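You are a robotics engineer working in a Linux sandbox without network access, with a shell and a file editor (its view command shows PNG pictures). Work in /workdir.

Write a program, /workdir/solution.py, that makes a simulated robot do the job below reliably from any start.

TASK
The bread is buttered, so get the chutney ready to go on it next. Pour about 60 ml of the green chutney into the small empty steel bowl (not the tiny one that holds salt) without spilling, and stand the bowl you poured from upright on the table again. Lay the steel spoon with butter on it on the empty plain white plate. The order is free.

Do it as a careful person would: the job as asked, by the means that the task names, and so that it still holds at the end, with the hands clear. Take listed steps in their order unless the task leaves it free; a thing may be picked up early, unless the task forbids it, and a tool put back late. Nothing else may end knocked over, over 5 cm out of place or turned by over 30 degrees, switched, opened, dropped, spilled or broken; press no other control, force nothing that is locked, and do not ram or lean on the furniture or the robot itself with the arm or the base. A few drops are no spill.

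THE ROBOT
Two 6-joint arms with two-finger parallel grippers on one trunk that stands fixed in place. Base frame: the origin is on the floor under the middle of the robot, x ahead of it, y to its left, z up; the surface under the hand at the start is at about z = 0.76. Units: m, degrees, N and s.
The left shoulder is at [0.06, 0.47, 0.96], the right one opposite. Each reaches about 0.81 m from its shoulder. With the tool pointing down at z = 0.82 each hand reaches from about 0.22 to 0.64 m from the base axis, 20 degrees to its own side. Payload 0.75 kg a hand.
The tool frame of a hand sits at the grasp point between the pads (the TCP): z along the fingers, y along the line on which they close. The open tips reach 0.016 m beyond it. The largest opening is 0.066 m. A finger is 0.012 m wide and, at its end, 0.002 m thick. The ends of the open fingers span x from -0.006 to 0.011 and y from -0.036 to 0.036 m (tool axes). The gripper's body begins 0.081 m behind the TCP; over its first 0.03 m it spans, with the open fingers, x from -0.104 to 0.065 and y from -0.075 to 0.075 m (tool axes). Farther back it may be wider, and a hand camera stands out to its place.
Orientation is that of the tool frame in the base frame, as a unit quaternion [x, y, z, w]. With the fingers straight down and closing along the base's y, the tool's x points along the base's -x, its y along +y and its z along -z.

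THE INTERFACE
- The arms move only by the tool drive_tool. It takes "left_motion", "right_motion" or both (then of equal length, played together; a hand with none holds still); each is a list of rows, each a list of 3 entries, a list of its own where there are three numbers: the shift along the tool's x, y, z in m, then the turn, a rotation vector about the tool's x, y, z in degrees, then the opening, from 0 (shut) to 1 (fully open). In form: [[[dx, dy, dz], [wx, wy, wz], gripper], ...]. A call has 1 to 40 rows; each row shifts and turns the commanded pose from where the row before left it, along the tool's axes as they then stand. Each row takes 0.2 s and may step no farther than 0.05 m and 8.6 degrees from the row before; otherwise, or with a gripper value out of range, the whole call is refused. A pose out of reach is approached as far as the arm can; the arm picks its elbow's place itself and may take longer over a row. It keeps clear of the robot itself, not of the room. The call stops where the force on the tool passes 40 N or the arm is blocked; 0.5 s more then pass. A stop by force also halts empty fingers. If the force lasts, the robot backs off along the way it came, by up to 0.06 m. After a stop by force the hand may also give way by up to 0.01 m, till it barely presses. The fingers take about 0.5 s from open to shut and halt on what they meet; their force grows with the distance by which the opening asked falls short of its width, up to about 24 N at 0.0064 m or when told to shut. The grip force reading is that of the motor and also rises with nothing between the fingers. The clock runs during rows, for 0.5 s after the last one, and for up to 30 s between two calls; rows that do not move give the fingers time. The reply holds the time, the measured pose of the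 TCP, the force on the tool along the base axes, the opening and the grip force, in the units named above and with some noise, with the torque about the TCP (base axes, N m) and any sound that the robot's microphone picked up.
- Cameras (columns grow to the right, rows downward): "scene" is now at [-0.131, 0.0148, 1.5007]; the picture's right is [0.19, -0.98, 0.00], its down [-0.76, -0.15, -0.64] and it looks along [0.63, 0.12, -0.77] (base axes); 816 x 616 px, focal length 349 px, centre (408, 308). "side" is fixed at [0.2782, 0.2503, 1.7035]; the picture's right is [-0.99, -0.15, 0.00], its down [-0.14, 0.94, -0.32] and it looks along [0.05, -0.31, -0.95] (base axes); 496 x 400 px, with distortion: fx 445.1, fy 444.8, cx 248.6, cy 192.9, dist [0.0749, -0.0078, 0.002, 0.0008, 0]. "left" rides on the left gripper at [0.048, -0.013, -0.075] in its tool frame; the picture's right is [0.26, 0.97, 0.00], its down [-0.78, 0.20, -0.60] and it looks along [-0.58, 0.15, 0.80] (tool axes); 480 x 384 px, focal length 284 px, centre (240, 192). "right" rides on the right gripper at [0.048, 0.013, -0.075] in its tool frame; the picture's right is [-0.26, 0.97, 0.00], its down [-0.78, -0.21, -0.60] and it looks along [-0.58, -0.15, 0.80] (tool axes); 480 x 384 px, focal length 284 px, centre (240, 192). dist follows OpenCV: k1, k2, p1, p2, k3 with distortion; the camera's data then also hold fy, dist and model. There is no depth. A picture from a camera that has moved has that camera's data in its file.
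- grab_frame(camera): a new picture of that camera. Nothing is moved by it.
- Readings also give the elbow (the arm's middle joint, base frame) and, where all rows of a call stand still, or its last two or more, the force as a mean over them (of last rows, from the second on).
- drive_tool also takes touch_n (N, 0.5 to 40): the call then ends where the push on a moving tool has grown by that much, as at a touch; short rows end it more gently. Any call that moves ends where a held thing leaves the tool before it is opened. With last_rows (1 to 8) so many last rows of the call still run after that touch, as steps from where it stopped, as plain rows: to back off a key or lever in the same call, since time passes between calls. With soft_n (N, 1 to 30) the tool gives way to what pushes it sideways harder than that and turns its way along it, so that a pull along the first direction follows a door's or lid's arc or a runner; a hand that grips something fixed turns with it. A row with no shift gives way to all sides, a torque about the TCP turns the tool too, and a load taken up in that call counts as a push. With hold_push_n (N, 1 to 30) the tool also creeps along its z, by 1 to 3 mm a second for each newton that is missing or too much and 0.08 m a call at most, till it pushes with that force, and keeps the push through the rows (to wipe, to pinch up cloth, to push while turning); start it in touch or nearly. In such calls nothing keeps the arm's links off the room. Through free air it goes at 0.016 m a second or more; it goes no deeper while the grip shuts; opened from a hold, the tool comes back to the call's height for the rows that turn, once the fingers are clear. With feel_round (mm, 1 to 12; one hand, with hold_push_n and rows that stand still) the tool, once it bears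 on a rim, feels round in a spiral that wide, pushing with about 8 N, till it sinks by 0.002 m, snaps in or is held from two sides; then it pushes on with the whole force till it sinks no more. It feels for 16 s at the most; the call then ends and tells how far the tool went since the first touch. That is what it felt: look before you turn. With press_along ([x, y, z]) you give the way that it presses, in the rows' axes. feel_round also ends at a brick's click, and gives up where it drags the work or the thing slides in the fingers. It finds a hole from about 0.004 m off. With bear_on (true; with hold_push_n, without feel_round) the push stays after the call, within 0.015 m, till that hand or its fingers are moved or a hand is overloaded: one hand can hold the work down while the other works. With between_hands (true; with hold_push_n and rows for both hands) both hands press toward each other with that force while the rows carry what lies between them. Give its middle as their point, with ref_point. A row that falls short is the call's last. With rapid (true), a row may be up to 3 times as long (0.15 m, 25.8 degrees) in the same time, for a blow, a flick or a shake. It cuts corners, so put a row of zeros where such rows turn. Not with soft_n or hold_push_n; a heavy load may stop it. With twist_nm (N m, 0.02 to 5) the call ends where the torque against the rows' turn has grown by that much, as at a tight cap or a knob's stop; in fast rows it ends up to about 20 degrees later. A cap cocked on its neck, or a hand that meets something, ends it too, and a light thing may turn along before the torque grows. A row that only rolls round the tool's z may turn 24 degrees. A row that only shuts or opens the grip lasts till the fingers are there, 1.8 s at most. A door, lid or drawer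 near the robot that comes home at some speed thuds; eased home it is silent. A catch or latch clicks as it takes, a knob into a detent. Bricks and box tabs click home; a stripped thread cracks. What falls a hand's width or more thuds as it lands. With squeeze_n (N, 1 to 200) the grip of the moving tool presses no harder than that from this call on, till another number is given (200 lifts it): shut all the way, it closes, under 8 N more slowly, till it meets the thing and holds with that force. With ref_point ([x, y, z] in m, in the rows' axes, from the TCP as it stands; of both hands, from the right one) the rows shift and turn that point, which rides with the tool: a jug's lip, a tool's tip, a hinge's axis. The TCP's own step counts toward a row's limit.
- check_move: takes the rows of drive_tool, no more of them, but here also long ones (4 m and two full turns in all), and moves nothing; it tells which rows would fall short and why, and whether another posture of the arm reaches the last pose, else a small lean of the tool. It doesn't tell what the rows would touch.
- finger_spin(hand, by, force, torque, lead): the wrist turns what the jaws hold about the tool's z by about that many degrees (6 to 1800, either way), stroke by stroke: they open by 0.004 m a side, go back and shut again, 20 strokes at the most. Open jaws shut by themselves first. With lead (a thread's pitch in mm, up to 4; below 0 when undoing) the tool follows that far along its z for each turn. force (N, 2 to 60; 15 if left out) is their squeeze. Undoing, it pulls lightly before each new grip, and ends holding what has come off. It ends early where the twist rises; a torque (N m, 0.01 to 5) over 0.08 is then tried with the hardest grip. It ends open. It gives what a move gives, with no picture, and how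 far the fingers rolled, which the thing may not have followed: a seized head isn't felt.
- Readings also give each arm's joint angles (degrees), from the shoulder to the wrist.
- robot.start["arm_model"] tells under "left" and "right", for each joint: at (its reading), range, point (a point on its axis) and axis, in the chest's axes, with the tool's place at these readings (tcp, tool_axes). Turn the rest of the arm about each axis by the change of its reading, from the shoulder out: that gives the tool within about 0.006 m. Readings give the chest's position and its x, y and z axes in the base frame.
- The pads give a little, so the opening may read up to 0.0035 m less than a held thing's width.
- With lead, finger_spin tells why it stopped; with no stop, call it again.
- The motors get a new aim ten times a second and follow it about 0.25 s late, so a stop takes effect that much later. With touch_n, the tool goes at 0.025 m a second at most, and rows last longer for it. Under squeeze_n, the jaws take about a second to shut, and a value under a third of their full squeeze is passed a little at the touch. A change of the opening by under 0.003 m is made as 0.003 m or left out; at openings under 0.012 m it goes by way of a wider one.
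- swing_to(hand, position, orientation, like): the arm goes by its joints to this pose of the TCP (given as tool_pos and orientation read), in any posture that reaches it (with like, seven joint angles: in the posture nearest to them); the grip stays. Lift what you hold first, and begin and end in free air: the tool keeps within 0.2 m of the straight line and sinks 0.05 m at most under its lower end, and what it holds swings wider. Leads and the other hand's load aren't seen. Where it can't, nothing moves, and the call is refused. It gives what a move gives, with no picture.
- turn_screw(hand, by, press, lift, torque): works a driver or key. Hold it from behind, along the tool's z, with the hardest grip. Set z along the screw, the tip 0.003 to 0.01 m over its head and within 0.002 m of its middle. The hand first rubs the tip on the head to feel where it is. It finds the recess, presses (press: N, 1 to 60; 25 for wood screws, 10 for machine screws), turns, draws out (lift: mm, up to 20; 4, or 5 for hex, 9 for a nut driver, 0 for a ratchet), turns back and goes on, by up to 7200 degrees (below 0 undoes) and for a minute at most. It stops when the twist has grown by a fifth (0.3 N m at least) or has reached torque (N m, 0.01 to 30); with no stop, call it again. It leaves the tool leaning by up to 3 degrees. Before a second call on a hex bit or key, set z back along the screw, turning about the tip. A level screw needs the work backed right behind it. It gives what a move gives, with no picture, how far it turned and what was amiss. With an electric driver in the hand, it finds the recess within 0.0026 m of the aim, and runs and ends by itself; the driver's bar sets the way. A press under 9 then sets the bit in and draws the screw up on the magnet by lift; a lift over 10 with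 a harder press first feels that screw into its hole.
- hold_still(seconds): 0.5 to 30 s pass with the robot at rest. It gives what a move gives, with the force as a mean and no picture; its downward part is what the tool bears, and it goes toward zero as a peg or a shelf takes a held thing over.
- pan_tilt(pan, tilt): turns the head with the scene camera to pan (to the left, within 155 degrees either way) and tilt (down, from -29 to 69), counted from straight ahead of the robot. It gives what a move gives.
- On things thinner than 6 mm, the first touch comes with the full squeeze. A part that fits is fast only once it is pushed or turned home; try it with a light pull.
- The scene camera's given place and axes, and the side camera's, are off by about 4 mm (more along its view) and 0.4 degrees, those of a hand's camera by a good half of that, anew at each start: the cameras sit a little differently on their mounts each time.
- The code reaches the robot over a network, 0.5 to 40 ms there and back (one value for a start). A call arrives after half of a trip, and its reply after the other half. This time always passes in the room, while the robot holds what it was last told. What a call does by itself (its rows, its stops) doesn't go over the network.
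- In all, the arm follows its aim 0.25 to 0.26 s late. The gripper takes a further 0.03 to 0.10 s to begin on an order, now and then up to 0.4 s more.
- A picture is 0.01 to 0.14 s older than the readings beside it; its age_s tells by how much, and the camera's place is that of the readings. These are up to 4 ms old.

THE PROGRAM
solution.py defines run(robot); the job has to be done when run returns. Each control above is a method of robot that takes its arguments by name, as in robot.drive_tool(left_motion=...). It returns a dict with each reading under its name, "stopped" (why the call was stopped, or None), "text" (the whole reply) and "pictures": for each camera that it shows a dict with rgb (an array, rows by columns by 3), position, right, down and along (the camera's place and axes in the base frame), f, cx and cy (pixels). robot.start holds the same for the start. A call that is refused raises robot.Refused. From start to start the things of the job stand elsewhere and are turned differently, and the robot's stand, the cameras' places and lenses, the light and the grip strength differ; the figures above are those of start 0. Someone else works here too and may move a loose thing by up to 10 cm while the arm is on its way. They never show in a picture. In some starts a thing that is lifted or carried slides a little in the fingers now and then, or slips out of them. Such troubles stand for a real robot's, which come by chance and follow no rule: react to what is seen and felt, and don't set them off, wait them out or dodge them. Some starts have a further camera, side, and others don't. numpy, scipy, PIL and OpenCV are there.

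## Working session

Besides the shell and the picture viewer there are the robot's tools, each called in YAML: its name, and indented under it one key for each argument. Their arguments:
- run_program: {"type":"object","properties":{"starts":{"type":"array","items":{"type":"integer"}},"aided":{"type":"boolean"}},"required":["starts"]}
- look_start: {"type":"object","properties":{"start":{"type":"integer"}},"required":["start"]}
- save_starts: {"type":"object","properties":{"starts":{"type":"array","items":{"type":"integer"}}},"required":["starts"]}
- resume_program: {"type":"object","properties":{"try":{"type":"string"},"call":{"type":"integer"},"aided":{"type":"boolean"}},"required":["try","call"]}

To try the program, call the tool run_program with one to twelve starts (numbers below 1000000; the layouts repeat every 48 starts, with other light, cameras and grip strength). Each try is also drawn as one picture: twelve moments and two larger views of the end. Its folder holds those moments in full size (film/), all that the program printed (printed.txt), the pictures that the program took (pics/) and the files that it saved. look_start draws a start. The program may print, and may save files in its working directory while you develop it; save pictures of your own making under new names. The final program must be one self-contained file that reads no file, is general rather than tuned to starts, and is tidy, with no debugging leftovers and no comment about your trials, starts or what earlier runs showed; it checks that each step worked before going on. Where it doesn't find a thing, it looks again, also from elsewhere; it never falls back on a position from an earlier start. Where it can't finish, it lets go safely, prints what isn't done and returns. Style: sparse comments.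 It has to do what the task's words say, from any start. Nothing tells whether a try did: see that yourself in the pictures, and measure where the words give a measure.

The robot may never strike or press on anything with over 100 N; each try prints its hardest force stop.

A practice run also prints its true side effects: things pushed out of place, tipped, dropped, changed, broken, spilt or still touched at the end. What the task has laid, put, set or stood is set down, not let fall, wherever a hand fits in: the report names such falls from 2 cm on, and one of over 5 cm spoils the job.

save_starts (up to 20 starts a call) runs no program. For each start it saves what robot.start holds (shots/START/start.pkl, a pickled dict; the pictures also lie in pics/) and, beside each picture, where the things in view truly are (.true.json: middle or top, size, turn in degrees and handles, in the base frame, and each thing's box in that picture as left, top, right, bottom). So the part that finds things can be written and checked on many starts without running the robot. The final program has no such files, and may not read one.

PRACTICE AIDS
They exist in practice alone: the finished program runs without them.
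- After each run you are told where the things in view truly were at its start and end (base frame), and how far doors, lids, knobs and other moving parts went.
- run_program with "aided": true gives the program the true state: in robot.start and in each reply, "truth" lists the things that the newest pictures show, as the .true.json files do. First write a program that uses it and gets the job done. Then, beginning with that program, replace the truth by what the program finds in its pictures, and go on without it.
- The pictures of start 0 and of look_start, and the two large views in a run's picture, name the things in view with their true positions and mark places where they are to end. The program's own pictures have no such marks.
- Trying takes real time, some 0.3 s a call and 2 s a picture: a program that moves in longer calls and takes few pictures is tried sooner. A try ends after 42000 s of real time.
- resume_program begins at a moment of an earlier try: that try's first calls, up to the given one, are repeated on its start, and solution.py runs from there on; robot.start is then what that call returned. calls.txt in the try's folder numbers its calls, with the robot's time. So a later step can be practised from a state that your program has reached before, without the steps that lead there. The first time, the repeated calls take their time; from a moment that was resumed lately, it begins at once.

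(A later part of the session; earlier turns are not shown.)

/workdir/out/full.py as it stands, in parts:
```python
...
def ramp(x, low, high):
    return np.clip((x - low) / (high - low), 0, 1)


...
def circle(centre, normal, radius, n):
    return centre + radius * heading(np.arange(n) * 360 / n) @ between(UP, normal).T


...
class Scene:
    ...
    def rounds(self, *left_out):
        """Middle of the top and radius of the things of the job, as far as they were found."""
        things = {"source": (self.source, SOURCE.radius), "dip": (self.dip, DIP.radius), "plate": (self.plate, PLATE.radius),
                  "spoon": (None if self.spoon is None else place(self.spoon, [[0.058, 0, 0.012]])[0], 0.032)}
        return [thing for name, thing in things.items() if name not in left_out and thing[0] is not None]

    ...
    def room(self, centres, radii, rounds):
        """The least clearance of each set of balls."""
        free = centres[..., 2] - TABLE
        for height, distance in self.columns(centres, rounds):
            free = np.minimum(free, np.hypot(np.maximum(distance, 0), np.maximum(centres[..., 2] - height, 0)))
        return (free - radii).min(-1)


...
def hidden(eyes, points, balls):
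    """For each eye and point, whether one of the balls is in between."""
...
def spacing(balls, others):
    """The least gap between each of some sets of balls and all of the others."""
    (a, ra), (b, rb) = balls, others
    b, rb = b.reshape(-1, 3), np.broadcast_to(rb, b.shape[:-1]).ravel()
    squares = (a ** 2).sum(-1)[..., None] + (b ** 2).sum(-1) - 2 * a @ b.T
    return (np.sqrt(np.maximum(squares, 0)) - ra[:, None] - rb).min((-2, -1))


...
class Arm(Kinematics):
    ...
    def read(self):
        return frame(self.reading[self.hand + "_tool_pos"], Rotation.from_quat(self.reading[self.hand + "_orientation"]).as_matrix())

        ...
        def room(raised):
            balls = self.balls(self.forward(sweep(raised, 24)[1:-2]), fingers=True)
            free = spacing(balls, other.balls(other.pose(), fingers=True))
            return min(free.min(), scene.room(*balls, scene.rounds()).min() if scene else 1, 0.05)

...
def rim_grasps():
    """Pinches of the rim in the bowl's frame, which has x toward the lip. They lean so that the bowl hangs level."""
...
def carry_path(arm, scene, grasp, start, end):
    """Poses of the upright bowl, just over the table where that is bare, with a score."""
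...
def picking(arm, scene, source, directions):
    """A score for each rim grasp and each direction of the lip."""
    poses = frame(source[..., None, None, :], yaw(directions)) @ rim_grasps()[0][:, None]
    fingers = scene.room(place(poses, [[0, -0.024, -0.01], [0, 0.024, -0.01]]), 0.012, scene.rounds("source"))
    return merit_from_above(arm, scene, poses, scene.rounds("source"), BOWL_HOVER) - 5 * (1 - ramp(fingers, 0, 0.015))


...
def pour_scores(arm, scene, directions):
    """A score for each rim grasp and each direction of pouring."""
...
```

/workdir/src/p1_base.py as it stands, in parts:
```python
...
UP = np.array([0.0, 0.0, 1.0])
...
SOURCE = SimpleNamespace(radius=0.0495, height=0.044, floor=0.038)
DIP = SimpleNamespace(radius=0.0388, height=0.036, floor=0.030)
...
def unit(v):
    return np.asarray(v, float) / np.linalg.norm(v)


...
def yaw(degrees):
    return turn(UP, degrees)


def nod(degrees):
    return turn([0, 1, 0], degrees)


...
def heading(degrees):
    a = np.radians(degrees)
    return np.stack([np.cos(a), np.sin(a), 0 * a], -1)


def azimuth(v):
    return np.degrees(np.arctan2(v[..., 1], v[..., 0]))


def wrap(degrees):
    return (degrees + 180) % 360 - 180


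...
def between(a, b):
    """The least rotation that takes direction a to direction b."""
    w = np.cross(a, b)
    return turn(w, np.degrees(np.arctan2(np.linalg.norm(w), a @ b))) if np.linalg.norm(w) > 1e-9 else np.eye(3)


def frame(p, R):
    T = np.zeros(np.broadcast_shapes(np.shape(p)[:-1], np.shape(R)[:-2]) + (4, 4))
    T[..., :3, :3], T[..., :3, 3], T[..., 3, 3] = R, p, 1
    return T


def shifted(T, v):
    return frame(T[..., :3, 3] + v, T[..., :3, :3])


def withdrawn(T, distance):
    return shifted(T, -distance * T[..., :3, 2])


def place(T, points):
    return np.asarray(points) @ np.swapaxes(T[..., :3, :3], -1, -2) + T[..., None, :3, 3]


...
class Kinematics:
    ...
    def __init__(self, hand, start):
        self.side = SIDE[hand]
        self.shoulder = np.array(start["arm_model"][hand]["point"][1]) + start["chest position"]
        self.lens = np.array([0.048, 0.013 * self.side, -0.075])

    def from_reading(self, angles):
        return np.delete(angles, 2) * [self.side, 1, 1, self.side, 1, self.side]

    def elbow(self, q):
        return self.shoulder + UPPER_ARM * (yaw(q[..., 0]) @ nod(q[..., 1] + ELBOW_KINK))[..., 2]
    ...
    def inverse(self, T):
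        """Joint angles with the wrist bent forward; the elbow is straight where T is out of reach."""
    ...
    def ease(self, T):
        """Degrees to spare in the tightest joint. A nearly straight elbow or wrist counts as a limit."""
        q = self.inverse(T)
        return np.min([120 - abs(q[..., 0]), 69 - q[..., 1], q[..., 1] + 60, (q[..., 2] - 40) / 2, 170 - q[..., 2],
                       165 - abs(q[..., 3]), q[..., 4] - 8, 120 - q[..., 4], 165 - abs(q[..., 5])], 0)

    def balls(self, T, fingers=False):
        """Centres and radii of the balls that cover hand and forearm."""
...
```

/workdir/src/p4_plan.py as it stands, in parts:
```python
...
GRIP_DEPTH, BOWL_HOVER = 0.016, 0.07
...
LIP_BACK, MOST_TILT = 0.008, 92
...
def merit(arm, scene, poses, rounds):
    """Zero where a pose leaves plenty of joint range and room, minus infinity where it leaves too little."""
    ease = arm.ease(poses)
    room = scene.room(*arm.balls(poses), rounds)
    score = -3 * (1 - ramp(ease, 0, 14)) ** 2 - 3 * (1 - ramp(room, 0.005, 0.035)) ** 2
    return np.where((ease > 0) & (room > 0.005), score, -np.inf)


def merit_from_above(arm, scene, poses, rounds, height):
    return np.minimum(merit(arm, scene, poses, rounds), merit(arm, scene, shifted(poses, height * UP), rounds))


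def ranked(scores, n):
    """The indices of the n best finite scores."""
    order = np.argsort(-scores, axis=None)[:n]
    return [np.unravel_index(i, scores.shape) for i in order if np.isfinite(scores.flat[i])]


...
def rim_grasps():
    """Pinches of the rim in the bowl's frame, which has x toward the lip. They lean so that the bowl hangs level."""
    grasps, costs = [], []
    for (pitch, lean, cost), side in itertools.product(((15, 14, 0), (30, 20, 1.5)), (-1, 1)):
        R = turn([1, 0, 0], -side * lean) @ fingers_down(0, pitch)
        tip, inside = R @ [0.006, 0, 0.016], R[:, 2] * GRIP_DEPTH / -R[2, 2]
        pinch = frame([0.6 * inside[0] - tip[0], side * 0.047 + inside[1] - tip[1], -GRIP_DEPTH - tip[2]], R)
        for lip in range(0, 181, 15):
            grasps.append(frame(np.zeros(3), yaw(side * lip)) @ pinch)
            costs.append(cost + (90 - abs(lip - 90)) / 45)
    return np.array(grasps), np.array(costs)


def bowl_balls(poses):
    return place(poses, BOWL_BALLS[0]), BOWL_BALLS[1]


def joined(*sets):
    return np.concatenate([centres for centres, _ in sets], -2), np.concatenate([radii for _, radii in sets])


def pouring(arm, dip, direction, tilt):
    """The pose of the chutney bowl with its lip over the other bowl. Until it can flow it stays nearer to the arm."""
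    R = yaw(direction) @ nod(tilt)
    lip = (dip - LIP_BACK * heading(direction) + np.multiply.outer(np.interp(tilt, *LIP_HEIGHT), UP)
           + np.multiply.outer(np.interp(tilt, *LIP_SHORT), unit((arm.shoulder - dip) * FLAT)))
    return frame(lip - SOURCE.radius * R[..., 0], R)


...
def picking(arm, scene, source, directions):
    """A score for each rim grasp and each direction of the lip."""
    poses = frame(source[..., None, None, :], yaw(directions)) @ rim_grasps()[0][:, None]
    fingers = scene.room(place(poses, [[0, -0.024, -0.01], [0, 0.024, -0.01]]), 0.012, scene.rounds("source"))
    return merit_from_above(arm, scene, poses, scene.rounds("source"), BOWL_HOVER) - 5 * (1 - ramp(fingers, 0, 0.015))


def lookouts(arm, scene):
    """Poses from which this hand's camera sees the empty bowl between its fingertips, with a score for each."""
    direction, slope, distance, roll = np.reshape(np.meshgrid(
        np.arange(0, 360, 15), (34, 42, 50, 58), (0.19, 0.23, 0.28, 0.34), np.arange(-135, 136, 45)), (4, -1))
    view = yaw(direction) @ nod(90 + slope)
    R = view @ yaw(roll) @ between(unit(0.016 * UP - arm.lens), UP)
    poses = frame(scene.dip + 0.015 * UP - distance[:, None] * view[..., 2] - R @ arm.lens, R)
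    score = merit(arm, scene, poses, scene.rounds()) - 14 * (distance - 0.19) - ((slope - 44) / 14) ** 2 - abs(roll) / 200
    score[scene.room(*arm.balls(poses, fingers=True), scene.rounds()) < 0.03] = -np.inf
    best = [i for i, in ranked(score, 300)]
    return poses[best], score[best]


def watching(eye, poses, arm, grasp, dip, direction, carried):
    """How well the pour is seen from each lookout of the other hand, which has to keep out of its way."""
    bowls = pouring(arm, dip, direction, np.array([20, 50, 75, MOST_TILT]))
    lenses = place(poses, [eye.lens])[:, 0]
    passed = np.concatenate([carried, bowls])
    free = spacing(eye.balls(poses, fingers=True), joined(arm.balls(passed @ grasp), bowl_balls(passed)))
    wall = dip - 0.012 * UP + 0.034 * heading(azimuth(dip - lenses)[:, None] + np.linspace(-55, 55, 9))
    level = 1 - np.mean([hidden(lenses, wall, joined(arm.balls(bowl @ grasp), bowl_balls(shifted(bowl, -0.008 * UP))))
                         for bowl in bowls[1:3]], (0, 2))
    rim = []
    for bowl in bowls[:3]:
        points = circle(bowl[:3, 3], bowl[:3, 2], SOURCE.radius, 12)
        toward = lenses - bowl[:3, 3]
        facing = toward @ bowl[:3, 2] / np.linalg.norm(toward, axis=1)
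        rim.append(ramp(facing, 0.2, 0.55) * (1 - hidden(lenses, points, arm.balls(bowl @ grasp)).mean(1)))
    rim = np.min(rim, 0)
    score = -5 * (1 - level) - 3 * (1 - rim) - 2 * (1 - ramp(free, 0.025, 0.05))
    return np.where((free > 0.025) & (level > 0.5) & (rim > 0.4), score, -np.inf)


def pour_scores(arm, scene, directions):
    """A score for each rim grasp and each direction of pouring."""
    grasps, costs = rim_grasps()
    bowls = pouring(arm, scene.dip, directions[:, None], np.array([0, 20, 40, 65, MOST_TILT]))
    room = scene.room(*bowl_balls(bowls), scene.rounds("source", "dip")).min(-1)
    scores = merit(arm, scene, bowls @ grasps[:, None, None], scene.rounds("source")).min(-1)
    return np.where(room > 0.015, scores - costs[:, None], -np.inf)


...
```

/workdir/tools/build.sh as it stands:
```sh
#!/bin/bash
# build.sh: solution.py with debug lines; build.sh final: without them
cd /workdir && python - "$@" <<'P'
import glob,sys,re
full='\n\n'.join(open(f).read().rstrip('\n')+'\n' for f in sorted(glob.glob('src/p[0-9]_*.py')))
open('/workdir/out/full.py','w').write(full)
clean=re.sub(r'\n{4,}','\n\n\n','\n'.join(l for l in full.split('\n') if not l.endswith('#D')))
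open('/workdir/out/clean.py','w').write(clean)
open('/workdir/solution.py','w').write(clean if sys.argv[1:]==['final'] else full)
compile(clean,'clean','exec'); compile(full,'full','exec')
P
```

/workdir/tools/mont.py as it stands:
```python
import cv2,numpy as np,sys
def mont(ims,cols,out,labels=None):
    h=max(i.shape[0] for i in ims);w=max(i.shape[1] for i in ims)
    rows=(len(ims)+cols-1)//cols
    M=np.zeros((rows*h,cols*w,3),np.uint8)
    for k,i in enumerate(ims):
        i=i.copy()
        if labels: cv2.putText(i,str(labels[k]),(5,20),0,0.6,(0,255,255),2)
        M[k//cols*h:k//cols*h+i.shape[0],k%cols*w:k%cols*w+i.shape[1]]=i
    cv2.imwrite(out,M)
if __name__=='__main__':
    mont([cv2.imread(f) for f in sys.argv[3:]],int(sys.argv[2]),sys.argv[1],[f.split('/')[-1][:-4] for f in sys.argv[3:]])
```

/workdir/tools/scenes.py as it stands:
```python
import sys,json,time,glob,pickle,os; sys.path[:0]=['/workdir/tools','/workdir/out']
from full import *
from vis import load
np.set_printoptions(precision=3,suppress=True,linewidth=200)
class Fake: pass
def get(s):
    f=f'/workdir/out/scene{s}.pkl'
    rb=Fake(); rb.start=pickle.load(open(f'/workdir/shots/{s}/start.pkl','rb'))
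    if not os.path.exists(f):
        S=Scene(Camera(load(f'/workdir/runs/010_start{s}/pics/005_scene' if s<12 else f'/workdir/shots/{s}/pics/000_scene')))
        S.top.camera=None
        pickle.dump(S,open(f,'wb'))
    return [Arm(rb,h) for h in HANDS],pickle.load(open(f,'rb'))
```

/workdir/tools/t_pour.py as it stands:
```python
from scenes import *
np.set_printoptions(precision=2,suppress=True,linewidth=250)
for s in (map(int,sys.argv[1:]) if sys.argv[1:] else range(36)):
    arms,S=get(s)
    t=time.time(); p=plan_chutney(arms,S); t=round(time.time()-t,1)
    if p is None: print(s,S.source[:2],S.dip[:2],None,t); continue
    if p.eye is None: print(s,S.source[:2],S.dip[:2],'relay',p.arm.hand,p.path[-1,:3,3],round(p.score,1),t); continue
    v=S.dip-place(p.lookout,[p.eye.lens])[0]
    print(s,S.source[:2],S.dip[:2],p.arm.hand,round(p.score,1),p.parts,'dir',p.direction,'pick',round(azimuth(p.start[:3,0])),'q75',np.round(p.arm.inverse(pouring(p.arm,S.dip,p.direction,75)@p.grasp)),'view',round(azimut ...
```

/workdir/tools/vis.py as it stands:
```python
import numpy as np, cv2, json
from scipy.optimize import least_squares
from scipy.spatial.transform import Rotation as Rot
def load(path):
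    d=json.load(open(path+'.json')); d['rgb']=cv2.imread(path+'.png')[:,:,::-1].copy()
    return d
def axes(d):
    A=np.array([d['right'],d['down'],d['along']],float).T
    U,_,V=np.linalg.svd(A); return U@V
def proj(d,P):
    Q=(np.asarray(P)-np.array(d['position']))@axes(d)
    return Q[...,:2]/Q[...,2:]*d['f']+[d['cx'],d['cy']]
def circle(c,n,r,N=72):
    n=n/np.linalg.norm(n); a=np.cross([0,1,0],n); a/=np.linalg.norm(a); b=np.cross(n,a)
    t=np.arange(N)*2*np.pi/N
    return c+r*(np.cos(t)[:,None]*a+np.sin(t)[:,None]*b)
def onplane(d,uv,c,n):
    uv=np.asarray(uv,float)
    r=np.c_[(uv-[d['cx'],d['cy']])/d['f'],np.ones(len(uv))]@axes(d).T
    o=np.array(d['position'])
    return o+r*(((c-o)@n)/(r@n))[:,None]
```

View /workdir/out/a.png

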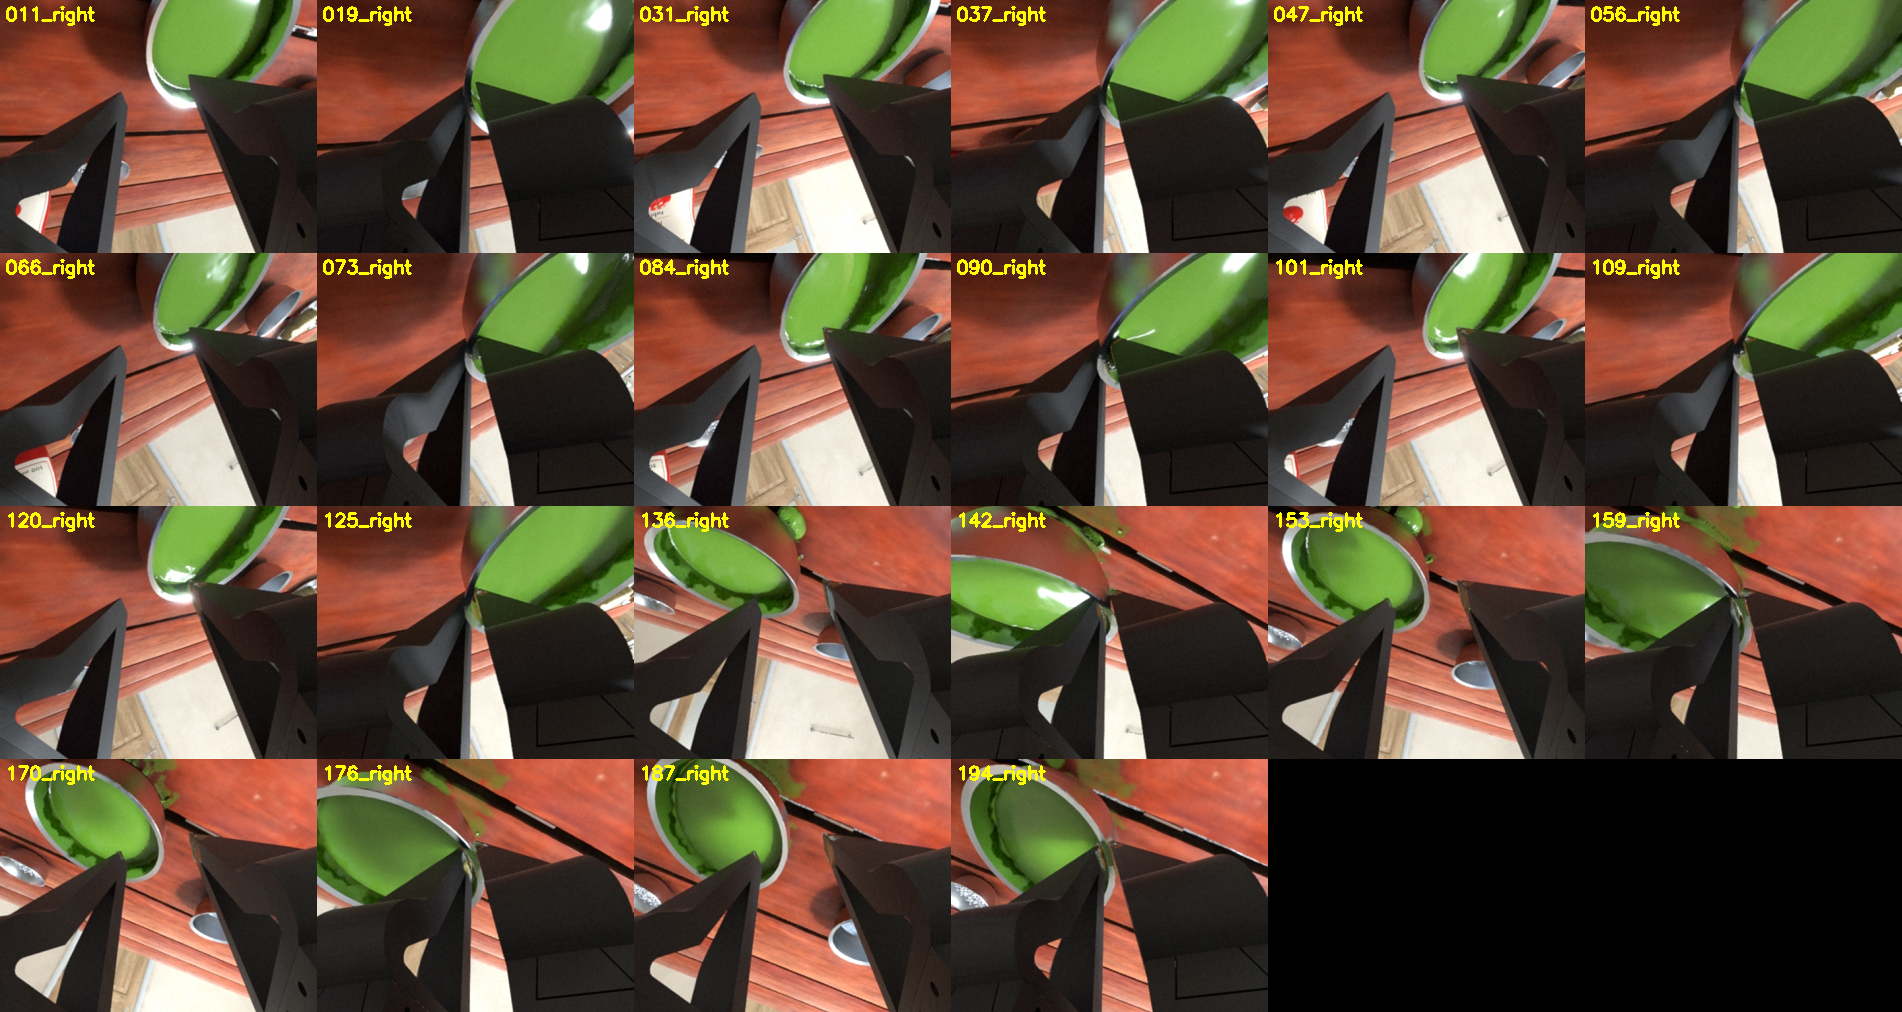

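```bash
cd /workdir && python - <<'E'
import glob,cv2,sys
sys.path.insert(0,'tools')
from mont import mont
fs=[f for f in sorted(glob.glob('runs/016_start0/pics/*right.png')) if '000_' not in f]
sel=[fs[i] for i in (16,20,24,28,29,30)]
mont([cv2.imread(f) for f in sel],3,'out/a.png',[f[-13:-4] for f in sel])
E
sed -n 105,122p runs/016_start0/calls.txt | cut -c1-160
```

```text
105 120.9 s hold_still
106 121.0 s grab_frame
107 121.9 s drive_tool
108 125.2 s drive_tool
109 126.1 s drive_tool
110 128.2 s drive_tool
111 128.2 s grab_frame
112 130.6 s drive_tool
113 130.6 s grab_frame
114 132.3 s drive_tool
115 132.4 s grab_frame
116 133.9 s drive_tool
117 134.9 s drive_tool
118 136.2 s drive_tool
119 137.7 s hold_still
120 137.7 s grab_frame
121 138.6 s drive_tool
122 139.3 s drive_tool
```

View /workdir/out/a.png

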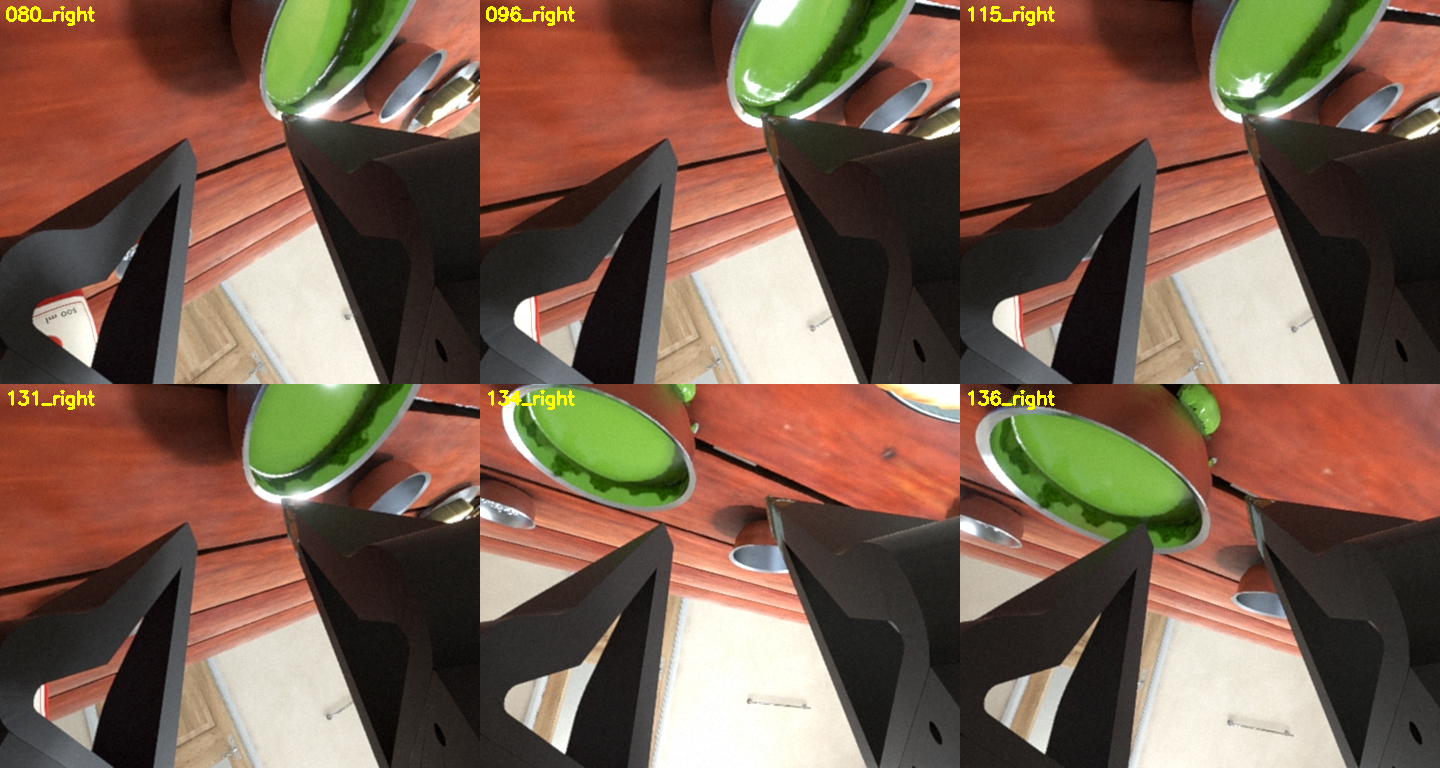

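```bash
cd /workdir
python - <<'E'
import pickle,numpy as np
from scipy.spatial.transform import Rotation
np.set_printoptions(precision=3,suppress=True)
for s in range(0,36,4):
    st=pickle.load(open(f'shots/{s}/start.pkl','rb')); o=[]
    for h in('left','right'):
        p=st['pictures'][h]; R=Rotation.from_quat(st[h+'_orientation']).as_matrix()
        o+=[(np.array(p['position'])-st[h+'_tool_pos'])@R,np.array(p['along'])@R,round(p['f']),p['rgb'].shape[:2]]
    print(s,*o,round(st['pictures']['scene']['f']))
E
```

```text
0 [ 0.048 -0.013 -0.075] [-0.578  0.152  0.802] 284 (384, 480) [ 0.048  0.012 -0.076] [-0.578 -0.155  0.801] 284 (384, 480) 349
4 [ 0.047 -0.013 -0.075] [-0.576  0.152  0.803] 284 (384, 480) [ 0.048  0.013 -0.076] [-0.578 -0.154  0.802] 284 (384, 480) 323
8 [ 0.048 -0.013 -0.075] [-0.578  0.152  0.802] 284 (384, 480) [ 0.048  0.013 -0.076] [-0.577 -0.155  0.802] 284 (384, 480) 318
12 [ 0.048 -0.012 -0.075] [-0.576  0.153  0.803] 284 (384, 480) [ 0.048  0.013 -0.076] [-0.575 -0.153  0.804] 284 (384, 480) 400
16 [ 0.047 -0.013 -0.075] [-0.576  0.152  0.803] 284 (384, 480) [ 0.047  0.013 -0.076] [-0.575 -0.153  0.803] 284 (384, 480) 324
20 [ 0.048 -0.013 -0.075] [-0.578  0.155  0.801] 284 (384, 480) [ 0.047  0.013 -0.077] [-0.577 -0.153  0.803] 284 (384, 480) 346
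24 [ 0.048 -0.013 -0.075] [-0.577  0.155  0.802] 284 (384, 480) [ 0.048  0.013 -0.076] [-0.576 -0.153  0.803] 284 (384, 480) 314
28 [ 0.048 -0.013 -0.075] [-0.575  0.153  0.804] 284 (384, 480) [ 0.048  0.012 -0.076] [-0.575 -0.154  0.803] 284 (384, 480) 306
32 [ 0.048 -0.013 -0.075] [-0.577  0.153  0.803] 284 (384, 480) [ 0.048  0.013 -0.076] [-0.577 -0.155  0.802] 284 (384, 480) 404
```

```bash
cd /workdir && python - <<'E'
p='src/p1_base.py'; s=open(p).read()
s=s.replace('''        self.lens = np.array([0.048, 0.013 * self.side, -0.075])
''','''        picture, R = start["pictures"][hand], Rotation.from_quat(start[hand + "_orientation"]).as_matrix()
        self.lens = (np.array(picture["position"]) - start[hand + "_tool_pos"]) @ R
        self.lens_axes = R.T @ np.transpose([picture[k] for k in ("right", "down", "along")])
        self.field = 0.92 * np.array([picture["cx"], picture["cy"]]) / picture["f"]
''')
s=s.replace('''    def from_reading(self, angles):
        return np.delete(angles, 2) * [self.side, 1, 1, self.side, 1, self.side]

''','')
s=s.rstrip('\n')+'''

    def sees(self, T, points):
        """Whether the points are in the hand camera's picture and clear of the open fingers."""
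        rays = (points - T[..., None, :3, 3]) @ T[..., :3, :3] - self.lens
        crossing = self.lens + rays * self.lens[0] / np.maximum(-rays[..., :1], 1e-6)
        ahead = rays @ self.lens_axes
        return (abs(ahead[..., :2]) < self.field * ahead[..., 2:]).all(-1) & ((crossing[..., 2] > 0.024) | (abs(crossing[..., 1]) < 0.026))
'''
open(p,'w').write(s)

p='src/p4_plan.py'; s=open(p).read()
s=s.replace('((15, 14, 0), (30, 20, 1.5))','((15, 10, 0), (30, 10, 0.7))')
s=s.replace('pinch = frame([0.6 * inside[0] - tip[0],','pinch = frame([0.6 * inside[0] - tip[0] - 0.0015,')
s=s.replace('''    return merit_from_above(arm, scene, poses, scene.rounds("source"), BOWL_HOVER) - 5 * (1 - ramp(fingers, 0, 0.015))''',
'''    approach = np.minimum(merit(arm, scene, poses, scene.rounds("source")), merit(arm, scene, withdrawn(poses, BOWL_HOVER), scene.rounds("source")))
    return approach - 5 * (1 - ramp(fingers, 0, 0.015))''')
a=s.index('def lookouts'); b=s.index('def pour_scores')
s=s[:a]+'''def lookouts(arm, scene):
    """Poses from which this hand's camera sees the empty bowl and the air over it, with a score for each."""
    direction, slope, distance, roll, aim = np.reshape(np.meshgrid(
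        np.arange(0, 360, 15), (27, 35, 43, 51), (0.22, 0.27, 0.33), np.arange(-180, 180, 30), (0.012, 0.04)), (5, -1))
    view = yaw(direction) @ nod(90 + slope)
    R = view @ yaw(roll) @ np.array([between(unit(z * UP - arm.lens), UP) for z in (0.012, 0.04)])[(aim > 0.02) * 1]
    poses = frame(scene.dip + 0.035 * UP - distance[:, None] * view[..., 2] - R @ arm.lens, R)
    score = merit(arm, scene, poses, scene.rounds()) - 9 * (distance - 0.22) - ((slope - 35) / 14) ** 2
    score -= 4 * (1 - arm.sees(poses, circle(scene.dip + 0.07 * UP, UP, 0.06, 12)).mean(1))
    usable = (scene.room(*arm.balls(poses, fingers=True), scene.rounds()) > 0.03) & arm.sees(poses, circle(scene.dip, UP, DIP.radius + 0.008, 12)).all(1)
    groups = [np.where(usable & (direction == d), score, -np.inf) for d in np.unique(direction)]
    best = sorted((i for group in groups for i, in ranked(group, 30)), key=lambda i: -score[i])
    return poses[best], score[best]


def pouring_balls(arm, grasp, bowl):
    """What hangs over the other bowl: the hand, the tilted bowl and the tongue of chutney at its lip."""
    tongue = place(bowl, [[SOURCE.radius, y, 0] for y in (-0.012, 0, 0.012)]) - 0.004 * UP
    return joined(arm.balls(bowl @ grasp), bowl_balls(bowl), (tongue, np.full(3, 0.008)))


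def watching(eye, poses, arm, grasp, dip, direction, carried):
    """How well the pour is seen from each lookout of the other hand, which has to keep out of its way."""
    bowls = pouring(arm, dip, direction, np.array([25, 50, 72, MOST_TILT]))
    lenses = place(poses, [eye.lens])[:, 0]
    passed = np.concatenate([carried, bowls])
    free = spacing(eye.balls(poses, fingers=True), joined(arm.balls(passed @ grasp), bowl_balls(passed)))
    wall = dip - 0.011 * UP + 0.035 * heading(azimuth(dip - lenses)[:, None] + np.linspace(-55, 55, 9))
    level = 1 - np.mean([hidden(lenses, wall, pouring_balls(arm, grasp, shifted(bowls[2], -drop * UP))) for drop in (0.003, 0.01)], (0, 2))
    rim = []
    for bowl in bowls[:2]:
        points = circle(bowl[:3, 3], bowl[:3, 2], SOURCE.radius + 0.005, 16)
        toward = lenses - bowl[:3, 3]
        facing = toward @ bowl[:3, 2] / np.linalg.norm(toward, axis=1)
        rim.append(ramp(facing, 0.1, 0.45) * (eye.sees(poses, points) & ~hidden(lenses, points, arm.balls(bowl @ grasp))).mean(1))
    rim = np.min(rim, 0)
    score = -5 * (1 - level) - 5 * (1 - rim) - 2 * (1 - ramp(free, 0.03, 0.06))
    return np.where((free > 0.03) & (level > 0.55) & (rim > 0.5), score, -np.inf)


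'''+s[b:]
open(p,'w').write(s)
E
sed -i 's/^from full import \*/from full import *; import full; full.VERBOSE=False/' tools/scenes.py; bash tools/build.sh; cd tools; time python t_pour.py
```

```text
0 [ 0.48 -0.19] [0.55 0.  ] right -6.1 [-2.6 -1.1 -0.8 -1.7 34. ] dir 150 pick 150 q75 [  55.   54.   68. -105.   57.   73.] view -90 33 0.29 1.4
1 [ 0.46 -0.17] [0.6  0.03] relay right [ 0.48 -0.02  0.83] -9.2 3.3
2 [ 0.44 -0.17] [ 0.58 -0.01] right -8.6 [-4.1 -2.  -0.8 -1.7 34. ] dir 150 pick 165 q75 [  51.   56.   64. -107.   53.   72.] view -90 33 0.29 0.5
3 [ 0.49 -0.25] [ 0.49 -0.01] right -4.9 [-1.6 -1.  -0.3 -1.9 10. ] dir 165 pick 120 q75 [  59.   47.   87. -109.   63.  111.] view -75 35 0.24 1.8
4 [ 0.42 -0.15] [0.54 0.01] right -6.4 [-2.6 -1.1 -0.8 -1.9 34. ] dir 150 pick 165 q75 [  56.   54.   68. -105.   58.   73.] view -105 33 0.29 0.8
5 [ 0.53 -0.27] [ 0.6  -0.01] None 0.4
6 [ 0.45 -0.21] [ 0.49 -0.08] right -4.0 [-1.1 -0.6 -0.4 -2.   9. ] dir 135 pick 135 q75 [ 60.  49.  77. -83.  81.  85.] view -105 35 0.24 1.3
7 [ 0.47 -0.3 ] [ 0.56 -0.14] right -4.3 [-1.1 -0.7 -0.8 -1.7 13. ] dir 135 pick 135 q75 [ 49.  46.  77. -67.  69. -60.] view -90 33 0.29 1.2
8 [ 0.51 -0.27] [0.51 0.  ] right -6.2 [-2.3 -1.3 -0.8 -1.9  9. ] dir 150 pick 105 q75 [ 60.  55.  64. -89.  70.  77.] view -105 33 0.29 1.7
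9 [ 0.48 -0.27] [ 0.48 -0.04] right -4.5 [-1.3 -1.  -0.3 -1.9 10. ] dir 165 pick 150 q75 [  58.   44.   94. -111.   64.  115.] view -75 35 0.24 1.6
10 [ 0.5  -0.32] [ 0.54 -0.06] right -5.1 [-1.7 -1.  -0.8 -1.7 10. ] dir 150 pick 105 q75 [ 55.  50.  79. -99.  70. 105.] view -90 33 0.29 1.7
11 [ 0.46 -0.28] [0.56 0.03] right -9.9 [-5.1 -2.3 -0.8 -1.7 34. ] dir 150 pick 90 q75 [  56.   61.   54. -100.   56.   65.] view -90 33 0.29 0.9
12 [ 0.5  -0.18] [0.59 0.01] None 0.4
13 [ 0.47 -0.26] [ 0.52 -0.02] right -4.9 [-1.3 -1.1 -0.8 -1.7  9. ] dir 150 pick 150 q75 [ 58.  52.  70. -91.  68.  81.] view -90 33 0.29 1.5
14 [ 0.48 -0.29] [0.61 0.09] relay right [ 0.52 -0.    0.83] -8.3 1.9
15 [ 0.53 -0.14] [0.53 0.  ] right -5.5 [-2.2 -0.6 -0.8 -1.9 34. ] dir 150 pick 150 q75 [  56.   52.   72. -106.   58.   76.] view -105 33 0.29 0.8
16 [ 0.55 -0.24] [0.58 0.  ] right -10.1 [-5.3 -2.3 -0.8 -1.7 34. ] dir 150 pick 135 q75 [  52.   58.   59. -104.   53.   69.] view -90 33 0.29 0.4
17 [ 0.43 -0.24] [0.46 0.02] right -4.8 [-1.3 -1.1 -0.3 -1.9 10. ] dir 165 pick 165 q75 [  64.   50.   81. -104.   65.  106.] view -75 35 0.24 1.9
18 [ 0.46 -0.15] [0.54 0.13] relay right [ 0.48 -0.    0.83] -5.2 3.7
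19 [ 0.53 -0.22] [0.54 0.03] right -7.2 [-3.2 -1.3 -0.3 -2.4 34. ] dir 150 pick 150 q75 [  58.   58.   60. -101.   58.   68.] view -75 35 0.24 1.0
20 [ 0.44 -0.27] [0.57 0.07] relay right [ 0.48 -0.04  0.83] -7.1 3.0
21 [ 0.49 -0.14] [0.52 0.06] right -9.3 [-4.9 -1.8 -0.3 -2.3 34. ] dir 150 pick 105 q75 [ 60.  61.  54. -98.  60.  64.] view -75 35 0.24 0.5
22 [ 0.53 -0.22] [0.5  0.03] right -7.5 [-3.6 -1.6 -0.4 -1.9 34. ] dir 150 pick 90 q75 [  62.   54.   69. -101.   62.   72.] view -90 35 0.24 1.3
23 [ 0.49 -0.15] [0.56 0.09] relay right [ 0.48 -0.02  0.83] -6.8 2.6
24 [ 0.49 -0.21] [0.58 0.  ] None 0.4
25 [ 0.53 -0.19] [0.54 0.16] relay right [ 0.48 -0.    0.83] -5.4 4.1
26 [ 0.46 -0.07] [0.56 0.06] left -6.6 [-2.5 -1.7 -0.8 -1.7 47. ] dir 225 pick -135 q75 [-53.  53.  71.  98.  68. -73.] view 105 33 0.29 1.3
27 [ 0.53 -0.24] [0.54 0.05] right -9.8 [-4.9 -2.3 -0.3 -2.4 34. ] dir 150 pick 90 q75 [ 58.  61.  54. -99.  58.  64.] view -75 35 0.24 0.5
28 [ 0.55 -0.27] [0.59 0.03] None 1.1
29 [ 0.53 -0.18] [0.58 0.01] right -11.9 [-6.6 -2.9 -0.8 -1.7 35. ] dir 150 pick 120 q75 [  54.   62.   59. -110.   62.   87.] view -90 33 0.29 0.5
30 [ 0.56 -0.14] [0.61 0.07] relay right [ 0.5  -0.02  0.87] -10.4 1.9
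31 [ 0.43 -0.22] [0.54 0.05] right -10.4 [-5.5 -2.2 -0.3 -2.4 34. ] dir 150 pick 105 q75 [ 58.  63.  50. -98.  58.  62.] view -75 35 0.24 0.7
32 [ 0.46 -0.27] [0.54 0.13] relay right [ 0.48 -0.    0.83] -5.4 2.9
33 [ 0.56 -0.26] [ 0.59 -0.06] right -6.6 [-3.4 -0.7 -0.8 -1.7 34. ] dir 135 pick 90 q75 [ 51.  56.  65. -98.  66.  69.] view -90 33 0.29 0.8
34 [ 0.48 -0.13] [0.5 0.1] relay right [ 0.46 -0.04  0.83] -7.0 3.0
35 [ 0.42 -0.25] [ 0.46 -0.12] right -3.9 [-0.8 -0.8 -0.3 -1.9 10. ] dir 165 pick 180 q75 [  55.   35.  114. -119.   67.  128.] view -75 35 0.24 1.2
real	0m55.476s
user	0m46.232s
sys	0m3.694s
```

```bash
cd /workdir/tools && cat > t_why.py <<'E'
from scenes import *
np.set_printoptions(precision=2,suppress=True,linewidth=250)
for s in map(int,sys.argv[1:]):
    arms,S=get(s); directions=np.arange(0,360,15); grasps,costs=rim_grasps()
    print('start',s,S.source,S.dip)
    for arm,eye in (arms,arms[::-1]):
        ps=pour_scores(arm,S,directions); pk=picking(arm,S,S.source,directions)
        poses,views=lookouts(eye,S)
        print(' ',arm.hand,'pour',np.isfinite(ps).sum(),round(ps.max(),1),'pick',np.isfinite(pk).sum(),round(pk.max(),1),'lookouts',len(poses),views[:1])
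        bowls = pouring(arm, S.dip, directions[:, None], np.array([0, 20, 40, 65, MOST_TILT]))
        P=bowls@grasps[:,None,None]; e=arm.ease(P); room=S.room(*arm.balls(P),S.rounds('source'))
        for g,d in ranked(e.min(-1),4):
            print('    g',g,'dir',directions[d],'ease',e[g,d],'room',room[g,d],'q0',np.round(arm.inverse(P[g,d,0])),'q92',np.round(arm.inverse(P[g,d,-1])),'pick',round(pk[g].max(),1))
        for g,d in ranked(ps+pk.max(1)[:,None],3):
            start=frame(S.source,yaw(directions[(pk[g]-abs(wrap(directions-directions[d]))/90).argmax()]))
            path,c=carry_path(arm,S,grasps[g],start,pouring(arm,S.dip,directions[d],0))
            print('    cand',g,directions[d],round(ps[g,d],1),'carry',round(c,1), None if path is None else (views+watching(eye,poses,arm,grasps[g],S.dip,directions[d],path[::4])).max())
E
python t_why.py 5 12 24 28
```

```text
start 5 [ 0.53 -0.27  0.8 ] [ 0.6  -0.01  0.8 ]
  right pour 0 -inf pick 624 -0.0 lookouts 270 [-0.]
    g 35 dir 150 ease [ 2.51  3.36  5.13  8.51 -0.08] room [0.06 0.09 0.09 0.07 0.01] q0 [33. 54. 45. -1. 49. 20.] q92 [  53.   69.   54. -125.   71.   88.] pick -0.0
    g 48 dir 285 ease [-1.55  2.05  5.99 10.98  3.09] room [0.11 0.11 0.09 0.07 0.04] q0 [ 50.  58.  37.  -4.  54. -11.] q92 [ 31.  66.  61. 132.  69. -95.] pick -0.0
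    g 47 dir 300 ease [ 3.22  1.47  1.24  3.77 -1.84] room [0.11 0.11 0.1  0.07 0.04] q0 [ 50.  53.  46.  -5.  49. -10.] q92 [ 27.  71.  43. 110.  69. -60.] pick -0.0
    g 36 dir 165 ease [-2.1   3.59  8.09 10.01 -0.16] room [0.07 0.09 0.08 0.06 0.02] q0 [33. 59. 36. -1. 54. 21.] q92 [  48.   69.   62. -143.   73.  118.] pick -0.0
  left pour 0 -inf pick 0 -inf lookouts 250 [-0.]
    g 48 dir 210 ease [ 0.23  0.87  2.61  6.17 -2.43] room [0.11 0.11 0.09 0.07 0.01] q0 [-33.  57.  40.   1.  52. -22.] q92 [-53.  71.  49. 124.  70. -85.] pick -inf
    g 34 dir 60 ease [ 0.08 -1.74 -1.64  1.73 -3.73] room [0.11 0.11 0.1  0.07 0.05] q0 [-51.  57.  40.   5.  52.  10.] q92 [ -28.   73.   39. -110.   67.   58.] pick -inf
    g 36 dir 75 ease [-0.82  2.    4.7   5.8  -4.95] room [0.11 0.1  0.08 0.06 0.02] q0 [-47.  58.  38.  -7.  53.  33.] q92 [ -32.   74.   51. -134.   74.  107.] pick -inf
    g 49 dir 195 ease [-5.57  1.14  5.97  8.26 -1.89] room [0.11 0.1  0.08 0.06 0.  ] q0 [-34.  62.  29.   2.  57. -22.] q92 [ -49.   71.   58.  142.   72. -116.] pick -inf
start 12 [ 0.5  -0.18  0.8 ] [0.59 0.01 0.8 ]
  right pour 0 -inf pick 715 -0.0 lookouts 278 [-0.]
    g 47 dir 300 ease [-0.36 -1.76 -1.17  2.56 -2.5 ] room [0.09 0.07 0.07 0.07 0.05] q0 [52. 57. 39. -6. 53. -8.] q92 [ 29.  72.  42. 111.  67. -60.] pick -0.0
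    g 35 dir 150 ease [ 0.99  1.25  2.61  5.89 -2.83] room [0.11 0.11 0.08 0.07 0.01] q0 [35. 56. 42. -2. 51. 23.] q92 [  54.   72.   48. -123.   71.   84.] pick -0.0
    g 49 dir 285 ease [-1.02  2.17  5.11  6.36 -4.28] room [0.08 0.07 0.07 0.06 0.02] q0 [ 48.  58.  38.   6.  53. -32.] q92 [  33.   73.   52.  135.   74. -108.] pick -0.0
    g 36 dir 165 ease [-4.43  1.53  6.05  8.19 -2.02] room [ 0.11  0.1   0.08  0.06 -0.02] q0 [35. 61. 31. -2. 56. 24.] q92 [  50.   71.   57. -141.   72.  115.] pick -0.0
  left pour 0 -inf pick 0 -inf lookouts 270 [-0.]
    g 35 dir 75 ease [ 2.58  5.48  8.87 13.35  5.18] room [ 0.09  0.06  0.02 -0.02 -0.03] q0 [-50.  54.  45.   4.  50.  11.] q92 [ -30.   64.   66. -133.   70.   97.] pick -inf
    g 48 dir 210 ease [ 5.79  6.56  8.13 11.13  2.39] room [-0.01 -0.    0.    0.    0.01] q0 [-32.  51.  52.   0.  46. -20.] q92 [-53.  67.  60. 126.  73. -90.] pick -inf
    g 49 dir 195 ease [ 2.11  6.77 10.76 12.15  1.87] room [-0.01 -0.01 -0.01 -0.02 -0.02] q0 [-33.  55.  44.   1.  50. -21.] q92 [ -48.   67.   66.  143.   75. -119.] pick -inf
    g 34 dir 60 ease [6.43 4.99 4.8  6.88 1.35] room [ 0.09  0.06  0.02 -0.03 -0.04] q0 [-51.  50.  53.   5.  46.  10.] q92 [ -26.   68.   50. -111.   71.   63.] pick -inf
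start 24 [ 0.49 -0.21  0.8 ] [0.58 0.   0.8 ]
  right pour 0 -inf pick 754 -0.0 lookouts 269 [-0.]
    g 47 dir 300 ease [4.4  3.33 3.68 6.45 1.3 ] room [0.09 0.07 0.06 0.07 0.05] q0 [52. 52. 49. -6. 48. -8.] q92 [ 28.  68.  50. 112.  69. -64.] pick -0.0
    g 36 dir 165 ease [ 1.29  5.75  9.59 10.99  0.69] room [0.1  0.08 0.06 0.06 0.01] q0 [35. 55. 43. -2. 51. 23.] q92 [  50.   68.   64. -141.   75.  117.] pick -0.0
    g 35 dir 150 ease [5.19 5.52 6.72 9.5  0.67] room [0.11 0.09 0.07 0.06 0.01] q0 [34. 51. 50. -2. 47. 23.] q92 [  54.   68.   56. -124.   73.   87.] pick -0.0
    g 34 dir 150 ease [0.3  1.55 4.33 9.16 5.3 ] room [0.09 0.09 0.07 0.06 0.04] q0 [31. 56. 41. 10. 53. -0.] q92 [  55.   64.   59. -119.   65.   71.] pick -0.0
  left pour 0 -inf pick 0 -inf lookouts 277 [-0.]
    g 34 dir 60 ease [5.34 4.23 4.48 7.04 1.82] room [ 0.09  0.06  0.02 -0.03 -0.03] q0 [-52.  51.  51.   6.  47.   8.] q92 [ -28.   67.   51. -112.   70.   64.] pick -inf
    g 48 dir 210 ease [ 5.84  6.25  7.49 10.25  1.41] room [-0.    0.    0.    0.01  0.01] q0 [-34.  51.  52.   1.  46. -22.] q92 [-54.  68.  58. 124.  73. -88.] pick -inf
    g 35 dir 75 ease [ 1.28  4.72  8.53 13.35  5.32] room [ 0.09  0.05  0.01 -0.01 -0.02] q0 [-51.  55.  43.   5.  51.   9.] q92 [ -32.   64.   66. -134.   70.   98.] pick -inf
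    g 49 dir 195 ease [ 2.11  6.47 10.26 11.57  1.25] room [-0.01 -0.   -0.01 -0.    0.01] q0 [-35.  55.  44.   2.  50. -23.] q92 [ -50.   68.   65.  142.   75. -118.] pick -inf
start 28 [ 0.55 -0.27  0.8 ] [0.59 0.03 0.8 ]
  right pour 0 -inf pick 481 -0.0 lookouts 300 [-0.]
    g 49 dir 285 ease [-5.59 -0.71  3.15  5.15 -5.41] room [0.1  0.1  0.08 0.06 0.02] q0 [ 50.  62.  29.   5.  58. -29.] q92 [  35.   74.   50.  136.   72. -108.] pick -0.0
    g 35 dir 150 ease [-1.04 -1.44 -0.46  2.88 -6.18] room [0.04 0.07 0.09 0.07 0.01] q0 [36. 58. 38. -3. 53. 25.] q92 [  56.   75.   41. -120.   70.   79.] pick -0.0
    g 47 dir 300 ease [-5.18 -6.34 -4.44  0.89 -3.7 ] room [0.1  0.11 0.1  0.07 0.03] q0 [54. 62. 30. -6. 57. -7.] q92 [ 31.  73.  39. 112.  65. -59.] pick -0.0
    g 36 dir 165 ease [-8.18 -1.08  3.67  6.11 -4.19] room [ 0.05  0.07  0.08  0.06 -0.02] q0 [37. 65. 24. -3. 60. 25.] q92 [  52.   73.   52. -139.   71.  112.] pick -0.0
  left pour 9 -2.5 pick 0 -inf lookouts 263 [-0.]
    g 35 dir 75 ease [ 7.54  9.73 12.46 16.26  7.57] room [0.1  0.11 0.09 0.07 0.03] q0 [-49.  49.  55.   4.  45.  11.] q92 [ -29.   61.   71. -132.   73.   99.] pick -inf
    g 48 dir 210 ease [ 9.5  10.42 11.98 14.77  5.74] room [0.09 0.11 0.09 0.07 0.01] q0 [-31.  47.  59.  -0.  43. -19.] q92 [-52.  63.  67. 127.  75. -94.] pick -inf
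    g 47 dir 210 ease [ 5.26  6.95  9.82 14.37 10.34] room [0.09 0.11 0.1  0.07 0.04] q0 [-28.  51.  51. -13.  49.   5.] q92 [-52.  59.  70. 123.  67. -78.] pick -inf
    g 33 dir 60 ease [5.93 4.8  5.26 8.2  6.64] room [0.09 0.11 0.1  0.08 0.05] q0 [-53.  51.  52.  16.  50. -12.] q92 [ -25.   62.   54. -103.   67.   47.] pick -inf
```

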